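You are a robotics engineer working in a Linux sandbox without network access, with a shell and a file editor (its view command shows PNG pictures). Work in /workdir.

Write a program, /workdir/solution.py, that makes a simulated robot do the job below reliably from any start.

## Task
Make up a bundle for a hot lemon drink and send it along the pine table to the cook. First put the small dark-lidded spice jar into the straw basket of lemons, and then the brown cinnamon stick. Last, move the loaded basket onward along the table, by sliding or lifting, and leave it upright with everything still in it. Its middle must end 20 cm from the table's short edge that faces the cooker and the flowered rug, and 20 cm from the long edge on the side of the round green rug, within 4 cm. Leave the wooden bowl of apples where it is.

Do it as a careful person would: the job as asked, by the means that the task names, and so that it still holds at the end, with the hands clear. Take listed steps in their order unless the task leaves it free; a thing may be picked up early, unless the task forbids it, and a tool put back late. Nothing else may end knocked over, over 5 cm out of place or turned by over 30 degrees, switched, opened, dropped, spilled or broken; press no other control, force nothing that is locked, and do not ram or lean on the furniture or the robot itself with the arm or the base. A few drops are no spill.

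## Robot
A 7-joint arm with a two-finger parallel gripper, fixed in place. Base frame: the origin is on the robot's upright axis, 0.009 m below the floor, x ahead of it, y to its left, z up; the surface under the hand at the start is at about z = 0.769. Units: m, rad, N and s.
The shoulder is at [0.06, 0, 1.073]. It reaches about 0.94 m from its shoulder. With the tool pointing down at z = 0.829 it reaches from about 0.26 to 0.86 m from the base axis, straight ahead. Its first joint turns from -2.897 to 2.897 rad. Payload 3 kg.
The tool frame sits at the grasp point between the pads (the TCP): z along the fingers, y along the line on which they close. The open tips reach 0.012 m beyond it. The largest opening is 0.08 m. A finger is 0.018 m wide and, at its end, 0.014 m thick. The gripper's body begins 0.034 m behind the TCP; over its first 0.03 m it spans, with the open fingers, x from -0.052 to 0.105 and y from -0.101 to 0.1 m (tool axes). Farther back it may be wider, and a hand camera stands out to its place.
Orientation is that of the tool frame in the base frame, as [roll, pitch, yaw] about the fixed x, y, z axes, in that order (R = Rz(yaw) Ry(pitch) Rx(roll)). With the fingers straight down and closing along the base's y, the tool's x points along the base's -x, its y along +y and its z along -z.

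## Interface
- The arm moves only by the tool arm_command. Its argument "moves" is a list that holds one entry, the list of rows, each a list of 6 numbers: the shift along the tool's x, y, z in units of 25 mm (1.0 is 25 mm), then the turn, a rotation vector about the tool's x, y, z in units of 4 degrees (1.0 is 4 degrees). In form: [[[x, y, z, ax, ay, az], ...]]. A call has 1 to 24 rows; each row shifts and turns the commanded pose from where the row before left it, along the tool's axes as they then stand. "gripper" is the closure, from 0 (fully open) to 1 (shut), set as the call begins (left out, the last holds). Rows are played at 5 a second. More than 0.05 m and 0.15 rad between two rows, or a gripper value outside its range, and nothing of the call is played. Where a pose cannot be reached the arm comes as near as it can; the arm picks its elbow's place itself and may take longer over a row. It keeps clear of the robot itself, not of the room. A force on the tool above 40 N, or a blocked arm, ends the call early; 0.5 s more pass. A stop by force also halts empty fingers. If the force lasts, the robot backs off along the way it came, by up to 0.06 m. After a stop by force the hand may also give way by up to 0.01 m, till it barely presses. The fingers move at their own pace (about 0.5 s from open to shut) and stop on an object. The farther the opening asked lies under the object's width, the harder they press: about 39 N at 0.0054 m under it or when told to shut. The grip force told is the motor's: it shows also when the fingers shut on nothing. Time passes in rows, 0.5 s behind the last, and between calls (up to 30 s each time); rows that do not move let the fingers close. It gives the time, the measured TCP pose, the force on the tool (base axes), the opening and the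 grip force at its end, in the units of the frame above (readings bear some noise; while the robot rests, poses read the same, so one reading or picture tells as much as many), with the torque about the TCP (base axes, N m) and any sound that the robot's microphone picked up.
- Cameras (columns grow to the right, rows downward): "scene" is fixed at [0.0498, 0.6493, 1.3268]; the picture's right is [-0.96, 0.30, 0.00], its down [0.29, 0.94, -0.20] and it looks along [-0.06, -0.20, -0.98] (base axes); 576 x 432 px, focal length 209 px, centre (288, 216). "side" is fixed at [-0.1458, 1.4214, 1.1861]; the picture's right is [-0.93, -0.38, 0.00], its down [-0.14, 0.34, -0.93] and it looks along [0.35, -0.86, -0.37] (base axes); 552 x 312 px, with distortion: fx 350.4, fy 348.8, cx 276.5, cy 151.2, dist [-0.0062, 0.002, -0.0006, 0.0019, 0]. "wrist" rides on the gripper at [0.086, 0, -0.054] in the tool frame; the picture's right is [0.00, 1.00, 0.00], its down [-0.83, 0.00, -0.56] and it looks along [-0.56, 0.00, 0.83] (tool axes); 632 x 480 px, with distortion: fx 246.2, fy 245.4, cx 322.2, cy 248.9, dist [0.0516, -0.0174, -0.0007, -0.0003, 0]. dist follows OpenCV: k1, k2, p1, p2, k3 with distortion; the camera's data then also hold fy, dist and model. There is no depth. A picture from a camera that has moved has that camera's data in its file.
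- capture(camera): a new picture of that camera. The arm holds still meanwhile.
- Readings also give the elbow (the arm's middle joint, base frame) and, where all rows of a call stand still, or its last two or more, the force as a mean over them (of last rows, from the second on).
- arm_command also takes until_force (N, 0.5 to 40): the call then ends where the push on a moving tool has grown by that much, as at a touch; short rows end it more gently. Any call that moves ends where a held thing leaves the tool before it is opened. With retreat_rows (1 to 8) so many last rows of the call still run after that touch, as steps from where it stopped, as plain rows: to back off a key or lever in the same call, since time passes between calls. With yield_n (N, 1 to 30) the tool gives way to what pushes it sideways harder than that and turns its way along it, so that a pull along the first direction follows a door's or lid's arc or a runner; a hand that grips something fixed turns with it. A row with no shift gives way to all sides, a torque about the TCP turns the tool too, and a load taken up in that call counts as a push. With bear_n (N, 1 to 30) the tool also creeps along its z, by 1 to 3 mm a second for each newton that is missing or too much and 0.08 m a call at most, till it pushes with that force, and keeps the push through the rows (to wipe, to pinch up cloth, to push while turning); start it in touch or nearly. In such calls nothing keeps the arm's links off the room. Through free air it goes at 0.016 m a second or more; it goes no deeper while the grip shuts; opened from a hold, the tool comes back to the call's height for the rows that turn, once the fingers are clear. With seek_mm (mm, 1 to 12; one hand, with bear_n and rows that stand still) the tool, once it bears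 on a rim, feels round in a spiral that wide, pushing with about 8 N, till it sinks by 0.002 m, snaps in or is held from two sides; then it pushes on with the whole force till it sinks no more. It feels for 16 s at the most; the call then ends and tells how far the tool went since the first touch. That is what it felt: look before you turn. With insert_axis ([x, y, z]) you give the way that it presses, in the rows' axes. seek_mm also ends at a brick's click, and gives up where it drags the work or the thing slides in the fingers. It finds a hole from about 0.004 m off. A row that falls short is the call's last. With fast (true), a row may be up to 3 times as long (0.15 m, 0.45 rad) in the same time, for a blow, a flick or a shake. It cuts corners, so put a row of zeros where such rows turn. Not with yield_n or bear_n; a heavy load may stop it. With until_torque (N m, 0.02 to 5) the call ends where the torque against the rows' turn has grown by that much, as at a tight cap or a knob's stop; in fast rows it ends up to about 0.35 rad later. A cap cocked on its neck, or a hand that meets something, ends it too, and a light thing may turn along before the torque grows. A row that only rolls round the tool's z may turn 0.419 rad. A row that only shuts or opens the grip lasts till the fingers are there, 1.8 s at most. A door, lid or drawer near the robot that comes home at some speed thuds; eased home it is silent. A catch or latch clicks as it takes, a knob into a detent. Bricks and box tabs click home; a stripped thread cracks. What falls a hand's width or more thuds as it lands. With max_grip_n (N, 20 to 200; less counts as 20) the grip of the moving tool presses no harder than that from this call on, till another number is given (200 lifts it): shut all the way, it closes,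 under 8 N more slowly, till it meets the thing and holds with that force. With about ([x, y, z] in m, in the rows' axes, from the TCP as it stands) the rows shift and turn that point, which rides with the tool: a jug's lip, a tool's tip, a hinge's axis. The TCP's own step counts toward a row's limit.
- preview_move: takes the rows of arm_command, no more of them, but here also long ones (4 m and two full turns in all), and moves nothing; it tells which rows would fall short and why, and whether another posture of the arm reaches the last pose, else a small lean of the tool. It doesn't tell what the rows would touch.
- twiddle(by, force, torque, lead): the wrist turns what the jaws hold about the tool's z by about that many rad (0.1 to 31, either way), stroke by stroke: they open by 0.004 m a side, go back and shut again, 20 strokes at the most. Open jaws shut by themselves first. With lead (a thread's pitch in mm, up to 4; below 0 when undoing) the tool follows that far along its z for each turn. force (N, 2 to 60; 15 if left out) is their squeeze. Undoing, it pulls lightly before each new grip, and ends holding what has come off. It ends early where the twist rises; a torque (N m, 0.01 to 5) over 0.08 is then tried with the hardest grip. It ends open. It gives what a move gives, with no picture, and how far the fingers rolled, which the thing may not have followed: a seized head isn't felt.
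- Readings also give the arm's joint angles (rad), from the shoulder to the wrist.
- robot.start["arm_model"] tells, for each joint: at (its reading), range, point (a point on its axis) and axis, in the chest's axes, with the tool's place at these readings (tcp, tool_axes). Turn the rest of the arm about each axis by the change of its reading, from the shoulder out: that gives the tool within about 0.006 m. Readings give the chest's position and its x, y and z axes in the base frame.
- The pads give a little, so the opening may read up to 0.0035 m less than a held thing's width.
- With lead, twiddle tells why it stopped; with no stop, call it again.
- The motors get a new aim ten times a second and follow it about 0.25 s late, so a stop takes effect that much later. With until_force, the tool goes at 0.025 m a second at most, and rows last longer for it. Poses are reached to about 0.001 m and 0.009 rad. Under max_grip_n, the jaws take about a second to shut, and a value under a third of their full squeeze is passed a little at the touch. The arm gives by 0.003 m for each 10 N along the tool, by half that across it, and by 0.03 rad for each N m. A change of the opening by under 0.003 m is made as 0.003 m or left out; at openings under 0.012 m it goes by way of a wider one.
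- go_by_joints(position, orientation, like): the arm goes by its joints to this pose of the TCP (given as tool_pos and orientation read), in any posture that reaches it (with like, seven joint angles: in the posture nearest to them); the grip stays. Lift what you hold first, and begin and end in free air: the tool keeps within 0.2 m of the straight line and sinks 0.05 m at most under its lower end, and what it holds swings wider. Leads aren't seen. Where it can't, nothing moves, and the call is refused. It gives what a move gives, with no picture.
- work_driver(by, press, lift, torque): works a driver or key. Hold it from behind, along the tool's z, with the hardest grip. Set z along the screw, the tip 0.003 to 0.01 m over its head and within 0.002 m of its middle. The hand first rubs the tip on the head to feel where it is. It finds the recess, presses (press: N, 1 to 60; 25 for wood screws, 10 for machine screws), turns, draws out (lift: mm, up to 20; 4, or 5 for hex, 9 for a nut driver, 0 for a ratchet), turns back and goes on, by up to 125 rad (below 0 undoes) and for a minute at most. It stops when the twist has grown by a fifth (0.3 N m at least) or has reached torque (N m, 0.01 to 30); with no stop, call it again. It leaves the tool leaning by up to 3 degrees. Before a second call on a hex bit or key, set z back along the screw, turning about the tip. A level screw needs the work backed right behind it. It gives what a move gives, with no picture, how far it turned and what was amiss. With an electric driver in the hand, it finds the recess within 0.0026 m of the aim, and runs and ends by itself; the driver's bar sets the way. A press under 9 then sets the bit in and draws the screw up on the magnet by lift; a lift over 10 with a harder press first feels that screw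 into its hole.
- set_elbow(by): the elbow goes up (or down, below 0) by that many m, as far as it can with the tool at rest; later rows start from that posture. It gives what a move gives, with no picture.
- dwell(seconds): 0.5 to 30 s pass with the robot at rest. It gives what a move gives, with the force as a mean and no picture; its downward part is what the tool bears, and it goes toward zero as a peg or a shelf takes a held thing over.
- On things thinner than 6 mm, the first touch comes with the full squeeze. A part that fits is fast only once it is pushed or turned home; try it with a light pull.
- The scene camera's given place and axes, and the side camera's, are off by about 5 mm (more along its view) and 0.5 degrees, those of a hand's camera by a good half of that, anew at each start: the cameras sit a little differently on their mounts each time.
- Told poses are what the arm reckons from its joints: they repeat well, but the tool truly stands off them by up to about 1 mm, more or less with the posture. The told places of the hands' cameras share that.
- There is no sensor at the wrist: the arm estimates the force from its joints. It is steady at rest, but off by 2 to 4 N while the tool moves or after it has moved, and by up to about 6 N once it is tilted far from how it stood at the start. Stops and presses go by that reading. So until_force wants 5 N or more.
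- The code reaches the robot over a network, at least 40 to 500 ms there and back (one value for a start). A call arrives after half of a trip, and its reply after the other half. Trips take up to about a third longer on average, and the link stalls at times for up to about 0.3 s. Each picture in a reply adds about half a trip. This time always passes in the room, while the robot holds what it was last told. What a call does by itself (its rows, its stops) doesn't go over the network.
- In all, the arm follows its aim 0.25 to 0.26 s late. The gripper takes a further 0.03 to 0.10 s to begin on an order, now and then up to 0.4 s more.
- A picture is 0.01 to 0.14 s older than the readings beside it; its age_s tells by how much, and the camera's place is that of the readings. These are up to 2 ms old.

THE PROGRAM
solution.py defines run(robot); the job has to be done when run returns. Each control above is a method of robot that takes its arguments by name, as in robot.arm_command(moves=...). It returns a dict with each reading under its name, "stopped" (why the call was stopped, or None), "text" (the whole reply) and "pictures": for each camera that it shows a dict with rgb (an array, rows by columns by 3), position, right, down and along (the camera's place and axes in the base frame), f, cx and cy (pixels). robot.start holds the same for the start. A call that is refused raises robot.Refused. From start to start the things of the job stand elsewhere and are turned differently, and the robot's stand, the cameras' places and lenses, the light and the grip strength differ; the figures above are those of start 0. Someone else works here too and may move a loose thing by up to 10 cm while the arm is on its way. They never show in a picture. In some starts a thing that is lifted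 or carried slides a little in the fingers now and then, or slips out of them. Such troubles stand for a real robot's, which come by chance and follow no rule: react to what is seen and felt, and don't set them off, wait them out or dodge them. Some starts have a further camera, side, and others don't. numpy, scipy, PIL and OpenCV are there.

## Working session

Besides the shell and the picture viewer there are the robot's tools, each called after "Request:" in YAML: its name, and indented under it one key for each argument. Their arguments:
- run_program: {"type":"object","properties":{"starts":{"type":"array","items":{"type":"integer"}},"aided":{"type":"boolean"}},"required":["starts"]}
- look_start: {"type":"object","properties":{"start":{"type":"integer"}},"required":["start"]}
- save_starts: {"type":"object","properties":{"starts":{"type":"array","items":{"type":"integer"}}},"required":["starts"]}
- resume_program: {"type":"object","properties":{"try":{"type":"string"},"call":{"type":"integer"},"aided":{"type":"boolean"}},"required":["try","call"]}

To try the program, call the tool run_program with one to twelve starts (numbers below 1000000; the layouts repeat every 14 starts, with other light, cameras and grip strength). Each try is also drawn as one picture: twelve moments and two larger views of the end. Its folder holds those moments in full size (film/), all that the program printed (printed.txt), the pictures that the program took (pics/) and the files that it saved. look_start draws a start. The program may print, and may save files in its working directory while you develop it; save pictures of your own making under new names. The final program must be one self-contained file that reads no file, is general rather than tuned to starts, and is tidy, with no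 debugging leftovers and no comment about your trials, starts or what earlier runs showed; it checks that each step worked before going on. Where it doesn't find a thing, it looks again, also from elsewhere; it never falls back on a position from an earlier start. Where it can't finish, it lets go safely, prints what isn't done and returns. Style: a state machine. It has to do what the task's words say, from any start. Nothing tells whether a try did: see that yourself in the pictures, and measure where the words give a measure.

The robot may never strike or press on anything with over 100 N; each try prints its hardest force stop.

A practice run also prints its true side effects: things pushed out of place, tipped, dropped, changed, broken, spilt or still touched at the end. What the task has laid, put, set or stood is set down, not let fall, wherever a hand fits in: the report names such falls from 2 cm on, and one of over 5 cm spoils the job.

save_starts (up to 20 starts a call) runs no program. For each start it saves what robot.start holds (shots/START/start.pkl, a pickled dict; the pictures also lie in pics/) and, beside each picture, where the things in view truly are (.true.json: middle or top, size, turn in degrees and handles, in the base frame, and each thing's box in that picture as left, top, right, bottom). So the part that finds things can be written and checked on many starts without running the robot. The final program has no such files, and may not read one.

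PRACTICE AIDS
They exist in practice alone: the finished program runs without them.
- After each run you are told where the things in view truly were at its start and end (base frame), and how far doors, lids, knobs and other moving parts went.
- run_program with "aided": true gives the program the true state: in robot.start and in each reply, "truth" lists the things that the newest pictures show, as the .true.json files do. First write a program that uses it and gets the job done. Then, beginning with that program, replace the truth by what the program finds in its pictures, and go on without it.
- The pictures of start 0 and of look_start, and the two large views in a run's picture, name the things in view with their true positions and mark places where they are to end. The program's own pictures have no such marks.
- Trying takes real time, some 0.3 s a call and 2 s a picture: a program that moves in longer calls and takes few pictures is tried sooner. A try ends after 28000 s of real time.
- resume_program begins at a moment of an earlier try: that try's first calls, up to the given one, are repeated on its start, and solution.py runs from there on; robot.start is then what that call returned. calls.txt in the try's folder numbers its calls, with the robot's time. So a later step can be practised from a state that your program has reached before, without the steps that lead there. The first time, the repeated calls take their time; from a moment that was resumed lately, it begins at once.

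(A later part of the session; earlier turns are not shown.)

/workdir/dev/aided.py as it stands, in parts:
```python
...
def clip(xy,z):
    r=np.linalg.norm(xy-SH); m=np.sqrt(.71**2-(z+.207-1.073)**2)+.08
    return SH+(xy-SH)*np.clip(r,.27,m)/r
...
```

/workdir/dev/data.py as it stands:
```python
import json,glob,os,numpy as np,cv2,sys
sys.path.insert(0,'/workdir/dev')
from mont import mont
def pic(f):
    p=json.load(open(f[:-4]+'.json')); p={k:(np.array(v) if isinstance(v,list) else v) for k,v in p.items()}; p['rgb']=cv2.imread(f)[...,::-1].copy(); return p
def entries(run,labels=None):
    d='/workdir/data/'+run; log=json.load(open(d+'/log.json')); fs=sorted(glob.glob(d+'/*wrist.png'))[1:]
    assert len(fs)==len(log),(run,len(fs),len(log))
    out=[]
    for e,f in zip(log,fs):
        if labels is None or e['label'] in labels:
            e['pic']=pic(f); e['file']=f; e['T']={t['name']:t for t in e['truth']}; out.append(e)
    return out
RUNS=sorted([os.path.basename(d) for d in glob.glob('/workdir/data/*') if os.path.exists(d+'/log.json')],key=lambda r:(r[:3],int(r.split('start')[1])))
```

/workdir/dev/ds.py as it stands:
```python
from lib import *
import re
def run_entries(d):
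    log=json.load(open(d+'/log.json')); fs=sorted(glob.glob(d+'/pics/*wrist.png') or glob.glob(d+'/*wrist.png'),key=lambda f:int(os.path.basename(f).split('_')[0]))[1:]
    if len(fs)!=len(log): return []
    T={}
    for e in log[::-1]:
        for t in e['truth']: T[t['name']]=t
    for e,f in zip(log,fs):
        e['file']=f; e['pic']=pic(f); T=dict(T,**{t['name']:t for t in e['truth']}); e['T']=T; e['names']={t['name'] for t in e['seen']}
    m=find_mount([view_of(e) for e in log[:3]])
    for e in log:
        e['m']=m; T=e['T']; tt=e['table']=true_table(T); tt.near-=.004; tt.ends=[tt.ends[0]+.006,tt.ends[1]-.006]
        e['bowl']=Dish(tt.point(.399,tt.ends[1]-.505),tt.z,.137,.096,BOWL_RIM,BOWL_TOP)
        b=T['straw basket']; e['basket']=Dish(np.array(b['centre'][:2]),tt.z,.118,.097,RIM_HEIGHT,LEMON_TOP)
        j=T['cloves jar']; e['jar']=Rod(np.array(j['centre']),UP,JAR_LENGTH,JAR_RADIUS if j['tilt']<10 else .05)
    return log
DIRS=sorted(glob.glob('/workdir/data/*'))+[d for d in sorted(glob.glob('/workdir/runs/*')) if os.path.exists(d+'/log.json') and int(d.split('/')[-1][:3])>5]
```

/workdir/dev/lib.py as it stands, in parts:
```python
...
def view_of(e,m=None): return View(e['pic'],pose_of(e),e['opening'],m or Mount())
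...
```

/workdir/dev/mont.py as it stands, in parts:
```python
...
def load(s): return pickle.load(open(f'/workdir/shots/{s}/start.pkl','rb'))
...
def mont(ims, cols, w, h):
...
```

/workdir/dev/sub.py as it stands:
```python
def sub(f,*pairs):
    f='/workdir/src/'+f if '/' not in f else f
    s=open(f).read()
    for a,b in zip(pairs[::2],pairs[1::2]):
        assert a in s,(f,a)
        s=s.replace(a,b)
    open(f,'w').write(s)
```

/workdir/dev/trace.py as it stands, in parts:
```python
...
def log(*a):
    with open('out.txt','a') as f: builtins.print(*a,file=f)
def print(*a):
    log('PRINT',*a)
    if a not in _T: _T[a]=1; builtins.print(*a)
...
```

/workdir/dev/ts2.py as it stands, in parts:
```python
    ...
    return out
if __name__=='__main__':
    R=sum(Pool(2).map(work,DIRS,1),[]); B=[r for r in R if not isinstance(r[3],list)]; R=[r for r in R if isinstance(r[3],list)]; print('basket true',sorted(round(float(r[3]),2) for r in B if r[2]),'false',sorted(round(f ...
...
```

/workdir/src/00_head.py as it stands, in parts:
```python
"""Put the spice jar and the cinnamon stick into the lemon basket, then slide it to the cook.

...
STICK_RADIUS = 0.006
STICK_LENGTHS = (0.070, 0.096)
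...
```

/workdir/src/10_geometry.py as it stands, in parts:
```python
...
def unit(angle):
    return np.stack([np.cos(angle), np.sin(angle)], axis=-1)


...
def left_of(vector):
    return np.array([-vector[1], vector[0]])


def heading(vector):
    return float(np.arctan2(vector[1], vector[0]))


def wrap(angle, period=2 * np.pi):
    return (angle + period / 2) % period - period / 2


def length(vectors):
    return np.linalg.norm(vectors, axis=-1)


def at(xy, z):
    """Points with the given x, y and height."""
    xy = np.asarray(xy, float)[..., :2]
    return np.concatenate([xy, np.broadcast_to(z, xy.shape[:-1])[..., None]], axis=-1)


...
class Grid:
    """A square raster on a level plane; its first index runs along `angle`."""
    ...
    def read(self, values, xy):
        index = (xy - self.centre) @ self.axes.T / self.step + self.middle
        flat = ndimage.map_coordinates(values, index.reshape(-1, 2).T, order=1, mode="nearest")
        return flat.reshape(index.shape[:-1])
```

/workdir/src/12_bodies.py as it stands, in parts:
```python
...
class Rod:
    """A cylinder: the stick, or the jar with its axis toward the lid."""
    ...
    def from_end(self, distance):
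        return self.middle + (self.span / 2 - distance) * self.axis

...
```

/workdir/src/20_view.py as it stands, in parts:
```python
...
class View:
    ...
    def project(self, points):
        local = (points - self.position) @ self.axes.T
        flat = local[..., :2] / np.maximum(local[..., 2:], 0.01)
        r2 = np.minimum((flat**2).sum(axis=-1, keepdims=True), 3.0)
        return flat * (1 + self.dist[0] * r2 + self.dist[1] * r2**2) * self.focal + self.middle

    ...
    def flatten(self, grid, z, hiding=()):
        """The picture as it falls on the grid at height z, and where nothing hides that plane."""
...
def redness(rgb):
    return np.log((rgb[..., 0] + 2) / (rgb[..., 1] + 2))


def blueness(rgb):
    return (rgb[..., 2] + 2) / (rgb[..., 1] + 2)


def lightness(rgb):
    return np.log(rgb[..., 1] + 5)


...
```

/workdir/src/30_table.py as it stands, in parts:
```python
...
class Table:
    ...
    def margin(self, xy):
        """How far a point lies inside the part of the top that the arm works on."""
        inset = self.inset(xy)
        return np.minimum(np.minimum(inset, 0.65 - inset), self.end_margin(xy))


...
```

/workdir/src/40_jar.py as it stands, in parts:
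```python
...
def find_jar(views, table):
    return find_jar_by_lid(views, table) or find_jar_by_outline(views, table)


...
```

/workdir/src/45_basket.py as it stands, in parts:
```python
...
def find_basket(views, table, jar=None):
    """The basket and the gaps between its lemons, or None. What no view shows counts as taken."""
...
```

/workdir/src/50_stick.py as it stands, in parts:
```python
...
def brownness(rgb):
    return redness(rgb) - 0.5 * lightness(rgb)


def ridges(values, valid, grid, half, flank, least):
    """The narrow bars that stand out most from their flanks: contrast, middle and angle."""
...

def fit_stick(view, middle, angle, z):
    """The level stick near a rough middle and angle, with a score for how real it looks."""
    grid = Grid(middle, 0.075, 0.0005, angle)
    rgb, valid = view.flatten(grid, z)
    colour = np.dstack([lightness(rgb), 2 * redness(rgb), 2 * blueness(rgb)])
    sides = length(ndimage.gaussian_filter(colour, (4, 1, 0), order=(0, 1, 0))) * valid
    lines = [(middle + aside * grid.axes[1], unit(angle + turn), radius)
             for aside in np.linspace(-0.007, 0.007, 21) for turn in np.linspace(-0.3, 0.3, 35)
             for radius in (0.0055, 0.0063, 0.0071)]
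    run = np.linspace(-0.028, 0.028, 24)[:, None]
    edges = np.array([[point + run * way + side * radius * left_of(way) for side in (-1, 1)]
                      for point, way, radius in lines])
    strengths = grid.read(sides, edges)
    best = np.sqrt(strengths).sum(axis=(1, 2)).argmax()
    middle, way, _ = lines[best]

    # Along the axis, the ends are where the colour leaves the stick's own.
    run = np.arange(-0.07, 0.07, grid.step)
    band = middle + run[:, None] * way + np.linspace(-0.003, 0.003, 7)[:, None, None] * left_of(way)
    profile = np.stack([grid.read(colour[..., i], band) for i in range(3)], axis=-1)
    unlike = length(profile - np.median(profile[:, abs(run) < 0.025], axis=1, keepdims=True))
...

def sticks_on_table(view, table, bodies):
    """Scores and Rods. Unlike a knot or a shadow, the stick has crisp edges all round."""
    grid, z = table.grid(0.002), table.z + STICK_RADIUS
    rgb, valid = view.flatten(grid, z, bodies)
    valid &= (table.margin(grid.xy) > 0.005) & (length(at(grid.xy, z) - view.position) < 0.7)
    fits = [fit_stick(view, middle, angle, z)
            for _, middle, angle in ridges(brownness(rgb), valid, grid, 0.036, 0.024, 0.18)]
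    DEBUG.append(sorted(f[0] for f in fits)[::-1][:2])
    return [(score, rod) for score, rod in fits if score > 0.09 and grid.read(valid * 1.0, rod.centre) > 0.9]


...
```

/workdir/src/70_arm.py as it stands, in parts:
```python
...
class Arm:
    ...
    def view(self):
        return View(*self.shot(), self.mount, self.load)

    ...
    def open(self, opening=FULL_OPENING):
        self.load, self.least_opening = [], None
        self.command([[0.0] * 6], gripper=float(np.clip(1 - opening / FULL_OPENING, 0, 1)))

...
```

```bash
cd /workdir && grep -n "STAGED drop stick" runs/023_start150/out.txt; awk '/STAGED drop stick/{f=1} f' runs/023_start150/out.txt | grep -v "^      #[0-9]* [0-9]" | cut -c1-220 | head -30; ls runs/023_start150/pics | head -5; cat dev/show.py; cat dev/lib.py
```

```text
317:PRINT STAGED drop stick
PRINT STAGED drop stick
PRINT STOW_STICK: staged.
STATE RECOVER 297.7
STATE TAKE_STOCK 299.1
      #211 PIC 54 [('clov', [0.608, 0.47, 0.813], -94.0, 0), ('stra', [0.612, 0.462, 0.792], 38.0, 0), ('cinn', [0.555, 0.342, 0.771], 78.0, 46)]
      #213 PIC 55 [('clov', [0.608, 0.47, 0.813], -94.0, 0), ('stra', [0.612, 0.462, 0.792], 38.0, 0), ('cinn', [0.555, 0.342, 0.771], 78.0, 46)]
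    find_jar Rod([0.6081 0.4698 0.813 ] h0 t0 L0.085) [0.9093] 0.0s
    find_basket Dish([0.6152 0.4621] r0.122) [0.774] 0.2s
    find_jar Rod([0.6081 0.4698 0.813 ] h0 t0 L0.085) [0.9093] 0.0s
STATE FIND_STICK 302.4
      #215 PIC 56 [('clov', [0.608, 0.47, 0.813], -94.0, 0), ('stra', [0.612, 0.462, 0.792], 38.0, 0), ('cinn', [0.555, 0.342, 0.771], 78.0, 46)]
      #217 PIC 57 [('clov', [0.608, 0.47, 0.813], -94.0, 0), ('stra', [0.612, 0.462, 0.792], 38.0, 0), ('cinn', [0.555, 0.342, 0.771], 78.0, 46)]
    find_stick None [[0.07093, 0.04909], [0.05172, 0.03098], [0.07228], [0.08088]] 1.1s
      #219 PIC 58 [('clov', [0.608, 0.47, 0.813], -94.0, 0), ('stra', [0.612, 0.462, 0.792], 38.0, 0), ('cinn', [0.555, 0.342, 0.771], 78.0, 46)]
      #221 PIC 59 [('clov', [0.608, 0.47, 0.813], -94.0, 0), ('stra', [0.612, 0.462, 0.792], 38.0, 0), ('cinn', [0.555, 0.342, 0.771], 78.0, 46)]
    find_stick None [[0.05621, 0], [0.04035, 0], [0.06558], [0.05466]] 0.7s
      #223 PIC 60 [('clov', [0.608, 0.47, 0.813], -94.0, 0), ('stra', [0.612, 0.462, 0.792], 38.0, 0), ('cinn', [0.555, 0.342, 0.771], 78.0, 46)]
      #225 PIC 61 [('clov', [0.608, 0.47, 0.813], -94.0, 0), ('stra', [0.612, 0.462, 0.792], 38.0, 0), ('cinn', [0.555, 0.342, 0.771], 78.0, 46)]
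    find_stick None [[0.0487, 0], [0.07771, 0.03416], [0.06448], [0.06421]] 0.9s
      #227 PIC 62 [('clov', [0.608, 0.47, 0.813], -94.0, 0), ('stra', [0.612, 0.462, 0.792], 38.0, 0), ('cinn', [0.555, 0.342, 0.771], 78.0, 46)]
      #229 PIC 63 [('clov', [0.608, 0.47, 0.813], -94.0, 0), ('stra', [0.612, 0.462, 0.792], 38.0, 0), ('cinn', [0.555, 0.342, 0.771], 78.0, 46)]
    find_stick None [[0.05219, 0.02328], [0.05984, 0.04149], [0.07442], [0.06888]] 1.1s
      #231 PIC 64 [('clov', [0.608, 0.47, 0.813], -94.0, 0), ('stra', [0.612, 0.462, 0.792], 38.0, 0), ('cinn', [0.555, 0.342, 0.771], 78.0, 46)]
      #233 PIC 65 [('clov', [0.608, 0.47, 0.813], -94.0, 0), ('stra', [0.612, 0.462, 0.792], 38.0, 0), ('cinn', [0.555, 0.342, 0.771], 78.0, 46)]
    find_stick None [[0.06495, 0.06411], [0.0574, 0.04366], [0.07169]] 1.0s
      #235 PIC 66 [('clov', [0.608, 0.47, 0.813], -94.0, 0), ('stra', [0.612, 0.462, 0.792], 38.0, 0), ('cinn', [0.555, 0.342, 0.771], 78.0, 46)]
      #237 PIC 67 [('clov', [0.608, 0.47, 0.813], -94.0, 0), ('stra', [0.612, 0.462, 0.792], 38.0, 0), ('cinn', [0.555, 0.342, 0.771], 78.0, 46)]
    find_stick None [[0, 0], [0, 0]] 0.5s
      #239 PIC 68 [('clov', [0.608, 0.47, 0.813], -94.0, 0), ('stra', [0.612, 0.462, 0.792], 38.0, 0), ('cinn', [0.555, 0.342, 0.771], 78.0, 46)]
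      #241 PIC 69 [('clov', [0.608, 0.47, 0.813], -94.0, 0), ('stra', [0.612, 0.462, 0.792], 38.0, 0), ('cinn', [0.555, 0.342, 0.771], 78.0, 46)]
000_scene.json
000_scene.png
000_side.json
000_side.png
000_wrist.json
import sys,cv2,numpy as np
sys.path.insert(0,'/workdir/dev')
from mont import mont
out,cols,w,h=sys.argv[1],int(sys.argv[2]),int(sys.argv[3]),int(sys.argv[4])
cv2.imwrite(out,mont([('/'.join(f.split('/')[-3::2]).replace('.png',''),cv2.imread(f)) for f in sys.argv[5:]],cols,w,h))
import sys,glob; sys.path.insert(0,'/workdir/dev')
from data import *
DEBUG=[]
for _f in sorted(glob.glob('/workdir/src/*.py')): exec(compile(open(_f).read(),_f,'exec'))
np.set_printoptions(precision=1,suppress=True,linewidth=200)
def pose_of(e): return Pose.from_reading(dict(tool_pos=e['p'],orientation=e['o']))
def view_of(e,m=None): return View(e['pic'],pose_of(e),e['opening'],m or Mount())
def calib(r): return find_mount([view_of(e) for e in entries(r,['sweep'])])
def true_table(T):
    t=T['pine table']; a=np.radians(t['yaw']); c=np.array(t['top'][:2])
    return Table(t['top'][2],a,c@unit(a)-.171,[c@left_of(unit(a))-.61,c@left_of(unit(a))+.609])
```

```bash
cd /workdir/dev && cat > tk.py <<'E'
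from ds import *
E=run_entries('/workdir/runs/023_start150')
print(len(E))
ims=[]
for i in (56,57):
    e=E[i]; tt=e['table']; v=view_of(e,e['m']); V=[view_of(x,e['m']) for x in E[54:56]]
    jar=find_jar(V,tt); b=find_basket(V,tt,jar)
    g=Grid([.555,.342],.12,.0005); rgb,valid=v.flatten(g,tt.z+STICK_RADIUS,[b,jar])
    im=np.clip(rgb,0,255).astype(np.uint8)[...,::-1].copy(); c,_=cv2.findContours(valid.astype(np.uint8),cv2.RETR_LIST,cv2.CHAIN_APPROX_NONE); cv2.drawContours(im,c,-1,(255,0,0),1); ims.append(im)
cv2.imwrite('/workdir/tmp/a.png',np.hstack(ims))
E
python tk.py
```

```text
88
```

View /workdir/tmp/a.png

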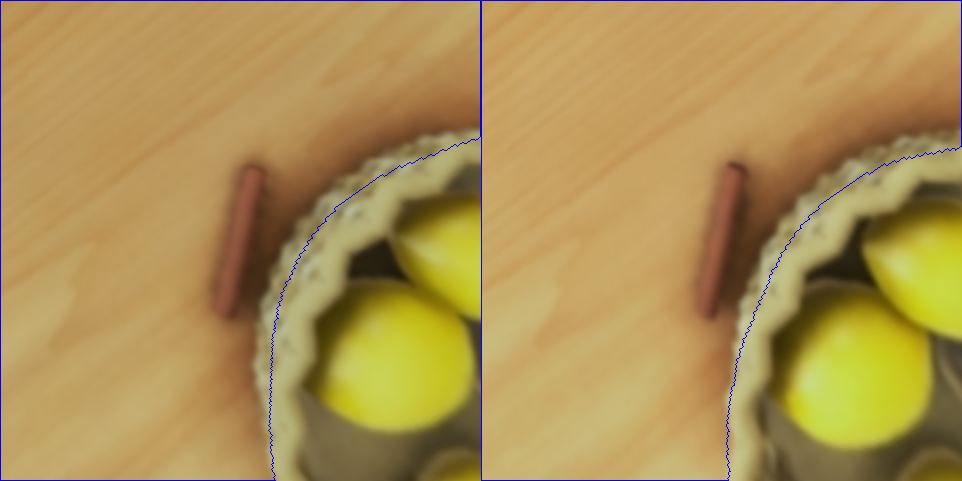

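```bash
cd /workdir/dev && cat > tk.py <<'E'
from ds import *
np.set_printoptions(precision=3)
E=run_entries('/workdir/runs/023_start150')
ims=[]
for i in (54,55,56,57,58,59):
    e=E[i]; tt=e['table']; v=view_of(e,e['m']); V=[view_of(x,e['m']) for x in E[54:56]]
    jar=find_jar(V,tt); b=find_basket(V,tt,jar)
    grid, z = tt.grid(0.002), tt.z + STICK_RADIUS
    rgb, valid = v.flatten(grid, z, [b,jar,e['bowl']])
    valid &= (tt.margin(grid.xy) > 0.005) & (length(at(grid.xy, z) - v.position) < 0.7)
    for s,m,a in ridges(brownness(rgb), valid, grid, 0.036, 0.024, 0.1):
        if length(m-[.555,.342])<.06: sc,r=fit_stick(v,m,a,z); print(i,s,m,np.degrees(a),sc,r.middle,np.degrees(heading(r.axis)),r.span)
    sc,r=fit_stick(v,np.array([.555,.342]),np.radians(168),z); print('  true',sc,r.middle,np.degrees(heading(r.axis)),r.span)
    if i==56:
        g=Grid([.555,.342],.08,.0005); rgb,valid=v.flatten(g,z)
        for f,lo,hi in((lightness,3,5.3),(redness,0,.9),(blueness,.3,1)): ims.append(np.clip((f(rgb)-lo)/(hi-lo)*255,0,255).astype(np.uint8))
cv2.imwrite('/workdir/tmp/a.png',np.hstack(ims))
E
python tk.py; ls ts*.py; cat ts8.py
```

```text
54 0.22888695 [0.56  0.341] 157.5 0.0 [0.595 0.343 0.772] 173.67763186251736 0.07147466438282801
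54 0.17850646 [0.51 0.35] 0.0 0.0 [0.481 0.363 0.772] -12.13322389688802 0.07531996939999427
  true 0.0 [0.524 0.353 0.772] 171.033305974222 0.0689020160218536
55 0.17305723 [0.499 0.341] 22.500000000000004 0.0 [0.478 0.345 0.772] 8.344572120297313 0.07941527381559543
55 0.17305723 [0.554 0.364] 22.500000000000004 0.0 [0.536 0.351 0.772] 24.522203982814677 0.0952593257735162
  true 0.0 [0.576 0.337 0.772] 150.81126614607533 0.09023093228448899
56 0.5676514 [0.56  0.346] 157.5 0.06763456142425979 [0.561 0.354 0.772] 160.533305974222 0.07219039714801061
56 0.32733747 [0.517 0.379] 127.49999999999999 0.020037450048402627 [0.536 0.365 0.772] 126.48889800859266 0.0894873323274408
56 0.31787902 [0.611 0.337] 0.0 0.0 [0.63  0.342 0.772] -2.02220398281467 0.06360706401104124
  true 0.27158583319884244 [0.555 0.34  0.772] 168.0 0.07558010933084915
57 0.606999 [0.558 0.347] 157.5 0.059830168273058044 [0.557 0.354 0.772] 159.52220398281466 0.07667861999479023
57 0.3398974 [0.517 0.379] 127.49999999999999 0.024157868483969905 [0.518 0.388 0.772] 132.55550995703666 0.08635453896395595
57 0.2682018 [0.608 0.338] 0.0 0.0 [0.629 0.338 0.772] -8.088815931258681 0.07674536025978973
  true 0.2436905577965973 [0.554 0.339 0.772] 169.01110199140734 0.07559799718021103
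58 0.527661 [0.56  0.346] 157.5 0.06388168058806773 [0.562 0.353 0.772] 160.533305974222 0.06890282305294136
58 0.26994547 [0.518 0.374] 135.0 0.023183186052620538 [0.526 0.378 0.772] 146.1221219054807 0.07859611394230291
58 0.24556755 [0.611 0.34 ] 0.0 0.0 [0.63  0.342 0.772] -2.02220398281467 0.06774346033582772
  true 0.2223450920241611 [0.556 0.34  0.772] 168.0 0.07546390081001383
59 0.34972423 [0.558 0.347] 165.0 0.038680858594559976 [0.558 0.354 0.772] 150.8445721202973 0.07852983310418886
59 0.19733694 [0.521 0.384] 119.99999999999999 0.034406182556074784 [0.531 0.378 0.772] 130.11101991407332 0.06902095782511414
  true 0.1783166325196288 [0.554 0.341 0.772] 163.95559203437065 0.0754733123499027
ts.py
ts2.py
ts3.py
ts4.py
ts5.py
ts6.py
ts7.py
ts8.py
from lib import *
import pickle
R=pickle.load(open('/tmp/ts7.pkl','rb')); np.set_printoptions(precision=3)
for pc,half in((70,.018),(70,.013)):
    S=[]
    for inb,rgb,valid,c,s,f in R:
        grid=Grid(c,.168,.0015); red=redness(rgb); red=np.maximum(red,np.percentile(red[valid],pc))
        r=ridges(red,valid,grid,half,.016,.005)[:1]
        S.append((inb,r[0][0] if r else 0,length(r[0][1]-s) if r else 1,f))
    print(pc,half)
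    for k in(0,1):
        a=np.sort([r[1] for r in S if r[0]==k]); print(k,len(a),a[:25] if k else a[-15:],np.median(a))
    print([(r[3][14:-10],round(float(r[1]),2),round(r[2],2)) for r in sorted([r for r in S if r[0]],key=lambda r:r[1])[:12]])
    print([(r[3][14:-10],round(float(r[1]),2)) for r in sorted([r for r in S if not r[0]],key=lambda r:-r[1])[:4]])
```

View /workdir/tmp/a.png

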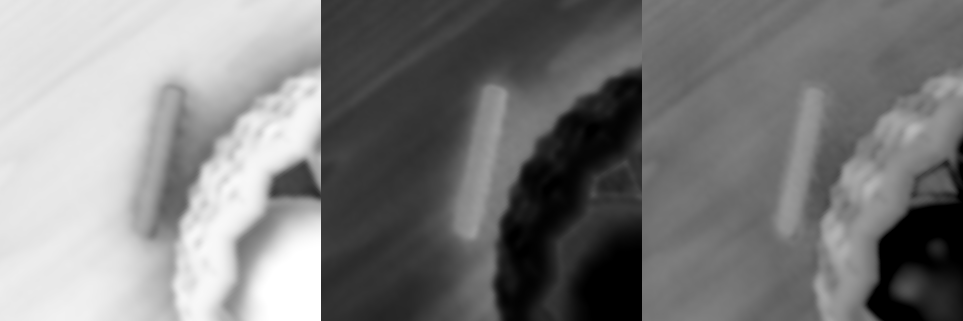

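```bash
cd /workdir/dev && cat > tk2.py <<'E'
# regression for sticks_on_table: picks pictures, caches the ridge candidates
from ds import *
import pickle
from multiprocessing import Pool
cv2.setNumThreads(1)
def job(d):
    out=[]
    try: E=run_entries(d)
    except Exception as x: return out
    rng=np.random.default_rng(0); last=None; n=0
    for i,e in enumerate(E):
        if 'cinnamon stick' not in e['names'] or e['opening']<.07: continue
        tt=e['table']; s=e['T']['cinnamon stick']; c=np.array(s['centre']); h=e['p'][2]-tt.z
        on=abs(c[2]-tt.z-.006)<.003 and length(c[:2]-e['basket'].centre)>.1
        near=length(c[:2]-e['p'][:2])<.07 and .18<h<.22
        if not (.18<h): continue
        if on and near:
            key=tuple(s['centre']); n=n+1 if key==last else 0; last=key
            if n>1: continue
        elif rng.random()>.06: continue
        v=view_of(e,e['m']); grid,z=tt.grid(.002),tt.z+STICK_RADIUS
        rgb,valid=v.flatten(grid,z,[e['basket'],replace(e['bowl'],foot=.069),e['jar']])
        valid&=(tt.margin(grid.xy)>.005)&(length(at(grid.xy,z)-v.position)<.7)
        R=ridges(brownness(rgb),valid,grid,.036,.024,.18)
        out.append(dict(file=e['file'],p=e['p'],o=e['o'],opening=e['opening'],m=e['m'],table=tt,R=R,valid=np.packbits(valid),shape=valid.shape,s=s,on=on,near=near,basket=e['basket'],bowl=e['bowl']))
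    return out
if __name__=='__main__':
    D=[d for d in DIRS if '/runs/' in d]
    with Pool(2) as p: A=sum(p.map(job,D),[])
    pickle.dump(A,open('/workdir/tmp/tk2.pkl','wb')); print(len(D),len(A),sum(a['on'] and a['near'] for a in A))
E
time python tk2.py
```

```text
99 0 0
real	0m42.552s
user	1m1.266s
sys	0m6.296s
```

```bash
cd /workdir/dev && python - <<'E'
import json
L=json.load(open('/workdir/runs/023_start150/log.json'))
for t in L[56]['truth']: print(t)
E
```

```text
{'name': 'cloves jar', 'centre': [0.608, 0.47, 0.813], 'size': [0.044, 0.044, 0.085], 'yaw': -94.0, 'tilt': 0, 'foot_top_z': [0.771, 0.856]}
{'name': 'straw basket', 'centre': [0.612, 0.462, 0.792], 'size': [0.247, 0.235, 0.052], 'yaw': 38.0, 'tilt': 0, 'foot_top_z': [0.766, 0.818]}
{'name': 'cinnamon quill', 'centre': [0.555, 0.342, 0.771], 'size': [0.011, 0.076, 0.011], 'yaw': 78.0, 'tilt': 46, 'foot_top_z': [0.764, 0.779]}
{'name': 'pine table', 'top': [0.302, 0.432, 0.766], 'size': [0.3, 1.04], 'yaw': 38.0}
{'name': 'lemon', 'centre': [0.593, 0.393, 0.798], 'size': [0.078, 0.055, 0.054], 'yaw': -65.0, 'tilt': 0, 'foot_top_z': [0.771, 0.825]}
{'name': 'lemon', 'centre': [0.549, 0.438, 0.797], 'size': [0.076, 0.054, 0.052], 'yaw': -103.0, 'tilt': 0, 'foot_top_z': [0.771, 0.823]}
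{'name': 'lemon', 'centre': [0.678, 0.449, 0.8], 'size': [0.081, 0.058, 0.058], 'yaw': 49.0, 'tilt': 0, 'foot_top_z': [0.771, 0.829]}
{'name': 'lemon', 'centre': [0.569, 0.512, 0.798], 'size': [0.078, 0.056, 0.055], 'yaw': -175.0, 'tilt': 0, 'foot_top_z': [0.771, 0.826]}
{'name': 'lemon', 'centre': [0.646, 0.518, 0.798], 'size': [0.078, 0.056, 0.054], 'yaw': 113.0, 'tilt': 0, 'foot_top_z': [0.771, 0.824]}
{'name': 'red apple', 'centre': [0.45, 0.61, 0.834], 'size': [0.079, 0.077, 0.067], 'yaw': -52.0, 'tilt': 0, 'foot_top_z': [0.801, 0.868]}
{'name': 'teak fruit bowl', 'centre': [0.419, 0.649, 0.81], 'size': [0.274, 0.274, 0.088], 'yaw': 38.0, 'tilt': 0, 'foot_top_z': [0.766, 0.854]}
{'name': 'red apple', 'centre': [0.368, 0.651, 0.833], 'size': [0.074, 0.07, 0.063], 'yaw': 178.0, 'tilt': 0, 'foot_top_z': [0.801, 0.864]}
{'name': 'red apple', 'centre': [0.445, 0.691, 0.833], 'size': [0.074, 0.072, 0.063], 'yaw': 58.0, 'tilt': 0, 'foot_top_z': [0.801, 0.864]}
```

```bash
cd /workdir/dev && sed -i 's/cinnamon stick/cinnamon quill/g' tk2.py && time python tk2.py
```

```text
99 755 254
real	1m30.759s
user	2m42.277s
sys	0m11.910s
```

```bash
cd /workdir/dev && cat > tk3.py <<'E'
from ds import *
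import pickle,inspect
from multiprocessing import Pool
cv2.setNumThreads(1); np.set_printoptions(precision=3)
src=open('/workdir/src/50_stick.py').read(); src=src[src.index('def fit_stick'):src.index('def sticks_on_table')]
def variant(*subs):
    s=src
    for a,b in zip(subs[::2],subs[1::2]): assert a in s,a; s=s.replace(a,b)
    g=dict(globals()); exec(s,g); return g['fit_stick']
old="    sides = length(ndimage.gaussian_filter(colour, (4, 1, 0), order=(0, 1, 0))) * valid\n"
F=[fit_stick]
if old in src: F+=[variant(old,"    change = ndimage.gaussian_filter(colour, (4, 1, 0), order=(0, 1, 0))\n    sides = length(change) * np.sign(change @ [0, 1, 1]) * valid\n","grid.read(sides, edges)","np.maximum(grid.read(sides, edges) * [[1], [-1]], 0)","np.linspace(-0.007, 0.007, 21)","np.linspace(-0.01, 0.01, 29)"),
 variant(old,"    sides = ndimage.gaussian_filter(colour @ [-0.4, 0.8, 0.6], (4, 1), order=(0, 1)) * valid\n","grid.read(sides, edges)","np.maximum(grid.read(sides, edges) * [[1], [-1]], 0)","np.linspace(-0.007, 0.007, 21)","np.linspace(-0.01, 0.01, 29)")]
def job(a):
    e=dict(a,pic=pic(a['file'])); v=view_of(e,a['m']); tt=a['table']; grid=tt.grid(.002); valid=np.unpackbits(a['valid'])[:np.prod(a['shape'])].reshape(a['shape'])*1.
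    out=[]
    for f in F:
        fits=[f(v,m,an,tt.z+STICK_RADIUS) for _,m,an in a['R']]; fits=[(s,r) for s,r in fits if grid.read(valid,r.centre)>.9]
        c=np.array(a['s']['centre'][:2]); t=max([(s,length(r.centre-c)) for s,r in fits if length(r.centre-c)<.012],default=(0,0)); fl=max([(s,length(r.centre-c)) for s,r in fits if length(r.centre-c)>=.012],default=(0,0))
        out.append((*t,*fl))
    return out
if __name__=='__main__':
    A=pickle.load(open('/workdir/tmp/tk2.pkl','rb'))
    with Pool(2) as p: S=np.array(p.map(job,A))
    pos=np.array([a['on'] and a['near'] for a in A]); nm=lambda i:A[i]['file'][14:-10].replace('/pics','')
    for k in range(len(F)):
        print(k,'true',np.percentile(S[pos,k,0],[1,5,10,50]),'err',np.percentile(S[pos,k,1],[50,95,100])*1e3,'far seen',(S[~pos,k,0]>.09).sum())
        print('  ',[(nm(i),round(float(S[i,k,0]),3)) for i in np.where(pos)[0][np.argsort(S[pos,k,0])[:8]]])
        print('  false',[(nm(i),round(float(S[i,k,2]),3),round(float(S[i,k,3]),3)) for i in np.argsort(-S[:,k,2])[:12]])
E
time python tk3.py
```

```text
0 true [0.    0.16  0.209 0.323] err [1.715 3.729 8.023] far seen 86
   [('023_start150/276', 0.0), ('023_start152/105', 0.0), ('023_start152/103', 0.0), ('023_start152/142', 0.0), ('023_start150/248', 0.0), ('023_start141/171', 0.101), ('018_start113/105', 0.139), ('023_start141/174', 0.146)]
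  false [('009_start4/008', 0.156, 0.012), ('023_start148/213', 0.14, 0.397), ('012_start4/008', 0.139, 0.014), ('012_start10/068', 0.12, 0.592), ('022_start146/189', 0.078, 0.305), ('020_start133/109', 0.076, 0.284), ('013_start35/010', 0.074, 0.495), ('012_start12/122', 0.074, 0.227), ('013_start26/110', 0.074, 0.197), ('013_start26/124', 0.073, 0.269), ('013_start5/124', 0.073, 0.252), ('006_start8/102', 0.073, 0.321)]
1 true [0.    0.117 0.206 0.321] err [ 1.701  3.689 11.246] far seen 81
   [('012_start11/082', 0.0), ('012_start11/084', 0.0), ('023_start152/103', 0.0), ('023_start150/276', 0.0), ('023_start152/142', 0.0), ('023_start141/174', 0.0), ('023_start141/171', 0.0), ('023_start141/147', 0.0)]
  false [('009_start4/008', 0.156, 0.012), ('012_start4/008', 0.139, 0.014), ('022_start141/093', 0.125, 0.014), ('022_start141/008', 0.111, 0.015), ('012_start11/084', 0.108, 0.013), ('023_start141/009', 0.104, 0.015), ('012_start11/082', 0.1, 0.013), ('009_start11/008', 0.09, 0.016), ('012_start11/008', 0.084, 0.014), ('023_start141/147', 0.079, 0.012), ('022_start146/189', 0.078, 0.305), ('022_start145/177', 0.076, 0.289)]
2 true [0.    0.106 0.157 0.288] err [ 1.759  4.293 11.821] far seen 83
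   [('022_start146/108', 0.0), ('023_start152/105', 0.0), ('023_start152/103', 0.0), ('023_start152/142', 0.0), ('023_start141/171', 0.027), ('023_start141/174', 0.053), ('011_start1/099', 0.064), ('012_start1/100', 0.067)]
  false [('009_start4/008', 0.16, 0.012), ('019_start127/090', 0.145, 0.012), ('012_start4/008', 0.143, 0.014), ('022_start141/093', 0.103, 0.014), ('012_start10/068', 0.092, 0.594), ('023_start141/009', 0.086, 0.015), ('013_start26/124', 0.079, 0.231), ('022_start141/008', 0.076, 0.015), ('013_start35/010', 0.072, 0.496), ('013_start26/110', 0.07, 0.197), ('022_start146/189', 0.07, 0.305), ('006_start8/102', 0.069, 0.318)]
real	5m3.921s
user	9m50.969s
sys	0m2.881s
```

```bash
cd /workdir/dev && cat > tk4.py <<'E'
from tk3 import *
from mont import mont
A=pickle.load(open('/workdir/tmp/tk2.pkl','rb')); ims=[]
for a in A:
    n=a['file'][14:-10].replace('/pics','')
    if n not in sys.argv[1:]: continue
    e=dict(a,pic=pic(a['file'])); v=view_of(e,a['m']); tt=a['table']; z=tt.z+STICK_RADIUS; c=np.array(a['s']['centre'][:2])
    best=[max([f(v,m,an,z) for _,m,an in a['R'] if not(a['on'] and a['near']) or length(m-c)<.05],key=lambda x:x[0],default=(0,None)) for f in F]
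    g=Grid(c if a['on'] and a['near'] else best[0][1].centre,.075,.0005); rgb,_=v.flatten(g,z); im=np.clip(rgb,0,255).astype(np.uint8)[...,::-1].copy()
    px=lambda p:tuple(int(x) for x in ((p[:2]-g.centre)/g.step+g.middle)[::-1])
    for (s,r),col in zip(best,[(255,0,0),(0,255,0),(255,255,255)]):
        if r: cv2.line(im,px(r.from_end(0)),px(r.from_end(r.span)),col)
    for _,m,an in a['R']: cv2.circle(im,px(m),3,(0,255,255))
    ims.append((n+' '+' '.join('%.2f'%b[0] for b in best),im))
cv2.imwrite('/workdir/tmp/a.png',mont(ims,4,300,300))
E
python tk4.py 012_start11/082 023_start141/171 023_start152/103 023_start152/142 023_start150/276 023_start148/213 012_start10/068 022_start141/093
```

```text
(no output)
```

View /workdir/tmp/a.png

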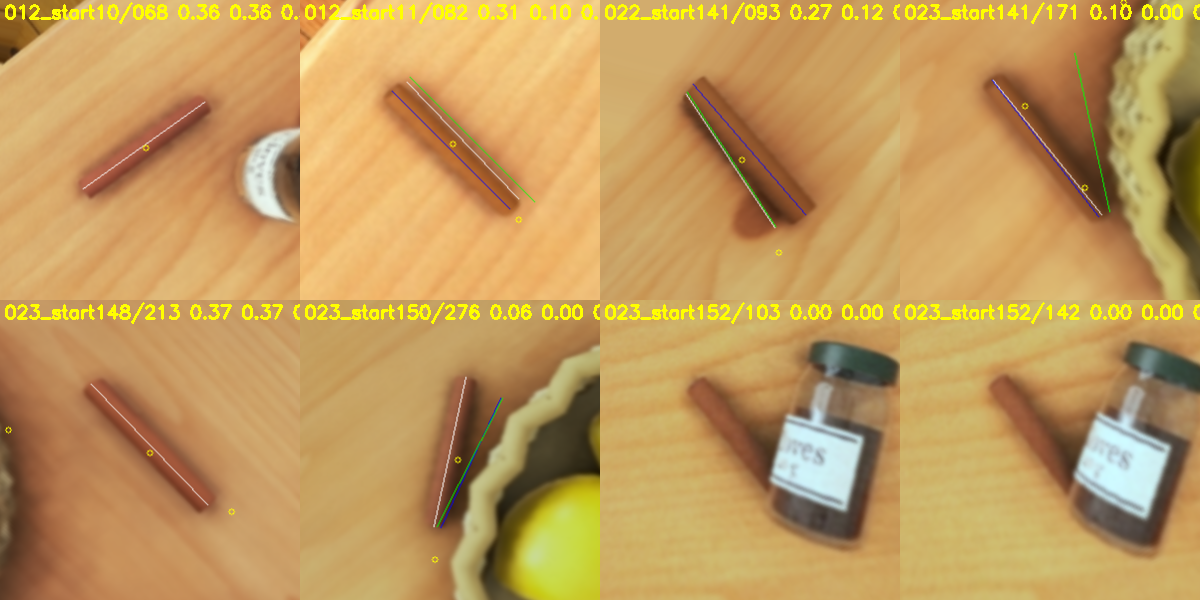

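```bash
cd /workdir/dev && cp ../src/50_stick.py ../tmp/50_old.py && python - <<'E'
from sub import sub
s=open('/workdir/src/50_stick.py').read()
old=s[s.index('def fit_stick'):s.index('def sticks_on_table')]
new='''def fit_sides(grid, edges, offset):
    """The best bar about so far aside of the grid's axis: a point, its way, its sides' strength."""
    lines = [(grid.centre + aside * grid.axes[1], unit(turn) @ grid.axes, radius)
             for aside in offset + np.linspace(-0.0028, 0.0028, 9)
             for turn in np.linspace(-0.3, 0.3, 35) for radius in (0.0055, 0.0063, 0.0071)]
    run = np.linspace(-0.028, 0.028, 24)[:, None]
    sides = np.array([[point + run * way + side * radius * left_of(way) for side in (-1, 1)]
                      for point, way, radius in lines])
    strengths = grid.read(edges, sides)
    best = np.sqrt(strengths).sum(axis=(1, 2)).argmax()
    return *lines[best][:2], np.percentile(strengths[best], 30, axis=1).min()


def fit_ends(grid, colour, point, way):
    """Where a bar's own colour ends: its middle, its length, and how clean and brown it is."""
    run = np.arange(-0.07, 0.07, grid.step)
    band = point + run[:, None] * way + np.linspace(-0.003, 0.003, 7)[:, None, None] * left_of(way)
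    profile = np.stack([grid.read(colour[..., i], band) for i in range(3)], axis=-1)
    unlike = length(profile - np.median(profile[:, abs(run) < 0.025], axis=1, keepdims=True))
    rise = ndimage.gaussian_filter1d(np.minimum(unlike.mean(axis=0), 1), 2, order=1)
    spans = run - run[:, None]
    steps = (rise - rise[:, None]) - (spans < STICK_LENGTHS[0]) - (spans > STICK_LENGTHS[1])
    first, last = np.unravel_index(steps.argmax(), steps.shape)
    crisp = max(min(-rise[first], rise[last]), 0)
    blotchy = unlike[:, first + 10:last - 10].mean()
    brown = 0.38 < np.median(profile[:, first:last, 1]) / 2 < 0.85
    middle = point + (run[first] + run[last]) / 2 * way
    return middle, spans[first, last], brown * np.sqrt(crisp) / (1 + 10 * blotchy)


def fit_stick(view, middle, angle, z):
    """The level stick near a rough middle and angle, with a score for how real it looks."""
    grid = Grid(middle, 0.075, 0.0005, angle)
    rgb, valid = view.flatten(grid, z)
    colour = np.dstack([lightness(rgb), 2 * redness(rgb), 2 * blueness(rgb)])
    edges = length(ndimage.gaussian_filter(colour, (4, 1, 0), order=(0, 1, 0))) * valid
    fits = []
    for offset in (-0.0056, 0, 0.0056):
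        point, way, strength = fit_sides(grid, edges, offset)
        middle, span, clean = fit_ends(grid, colour, point, way)
        slant = abs((middle - view.position[:2]) @ way) / (view.position[2] - z)
        stick = Rod(at(middle, z), at(way, 0), span - 1.5 * STICK_RADIUS * slant, STICK_RADIUS)
        fits.append((clean * np.sqrt(strength) / (view.focal[0] * grid.step), stick))
    return max(fits, key=lambda fit: fit[0])


'''
sub('50_stick.py',old,new)
t=open('tk3.py').read()
a=t.index("src=open("); b=t.index("def job")
t=t[:a]+"s=open('/workdir/tmp/50_old.py').read(); g=dict(globals()); exec(s,g); F=[fit_stick]\n"+t[b:]
t=t.replace("out.append((*t,*fl))","r=max([x for x in fits if length(x[1].centre-c)<.012],key=lambda x:x[0],default=None); out.append((*t,*fl,abs(np.degrees(wrap(heading(r[1].axis)-np.radians(a['s']['yaw']),np.pi/2))) if r else 0))").replace("'far seen'","'ang',np.percentile(S[pos,k,4],[50,95,100]),'far seen'")
open('tk3.py','w').write(t)
E
time python tk3.py; python tk.py | grep -v true | awk '$6>0.05'
```

```text
0 true [0.056 0.172 0.219 0.323] err [1.71  3.637 8.023] ang [0.489 1.5   5.044] far seen 87
   [('023_start152/142', 0.0), ('023_start152/103', 0.0), ('023_start152/105', 0.0), ('023_start150/276', 0.107), ('023_start141/171', 0.111), ('023_start141/174', 0.146), ('011_start1/101', 0.154), ('022_start146/108', 0.157)]
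  false [('009_start10/070', 0.278, 0.59), ('009_start4/008', 0.156, 0.012), ('023_start148/213', 0.14, 0.397), ('012_start4/008', 0.139, 0.014), ('012_start10/068', 0.12, 0.592), ('013_start26/108', 0.084, 0.171), ('023_start147/111', 0.082, 0.292), ('014_start111/087', 0.078, 0.099), ('022_start146/189', 0.078, 0.305), ('020_start128/059', 0.078, 0.437), ('023_start147/121', 0.077, 0.29), ('010_start7/099', 0.077, 0.293)]
56 0.5676514 [0.56  0.346] 157.5 0.2754177931457104 [0.555 0.34  0.772] 167.61101991407335 0.07612102719427423
57 0.606999 [0.558 0.347] 157.5 0.2662796953845857 [0.556 0.339 0.772] 166.599917922666 0.07014323667699271
58 0.527661 [0.56  0.346] 157.5 0.22756255055519742 [0.556 0.34  0.772] 167.61101991407335 0.07549641603206897
59 0.34972423 [0.558 0.347] 165.0 0.17260085522014856 [0.554 0.341 0.772] 163.98889800859266 0.07547766299570072
real	1m59.554s
user	3m49.669s
sys	0m2.956s
```

```bash
cd /workdir/dev && cat > tk4.py <<'E'
from tk3 import *
from mont import mont
A=pickle.load(open('/workdir/tmp/tk2.pkl','rb')); ims=[]
for a in A:
    n=a['file'][14:-10].replace('/pics','')
    if n not in sys.argv[1:]: continue
    e=dict(a,pic=pic(a['file'])); v=view_of(e,a['m']); tt=a['table']; z=tt.z+STICK_RADIUS; c=np.array(a['s']['centre'][:2])
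    im=cv2.imread(a['file'])
    for _,m,an in a['R']:
        s,r=fit_stick(v,m,an,z)
        if s>.075:
            p=v.project(np.array([r.from_end(0),r.from_end(r.span)])).astype(int); cv2.circle(im,tuple(int(x) for x in p.mean(0)),25,(255,0,0)); print(n,s,length(r.middle-v.position),p.mean(0))
    ims.append((n,im))
cv2.imwrite('/workdir/tmp/a.png',mont(ims,2,632,480))
E
python tk4.py 009_start10/070 023_start148/213 012_start10/068 013_start26/108
```

```text
009_start10/070 0.35179568610474116 0.25180139553269437 [346. 129.]
009_start10/070 0.277702325151569 0.6836765542793737 [562.  377.5]
012_start10/068 0.12044124547346736 0.6843726228069159 [567.5 379. ]
012_start10/068 0.3626982883454144 0.25005355555441566 [347. 128.]
013_start26/108 0.42508107365678716 0.2699253004872215 [355. 198.]
013_start26/108 0.08355904064897016 0.33476940407186623 [238.5 271. ]
023_start148/213 0.37007100402001536 0.2701536671173576 [267. 190.]
023_start148/213 0.13960965710089132 0.44783567090819765 [610. 246.]
```

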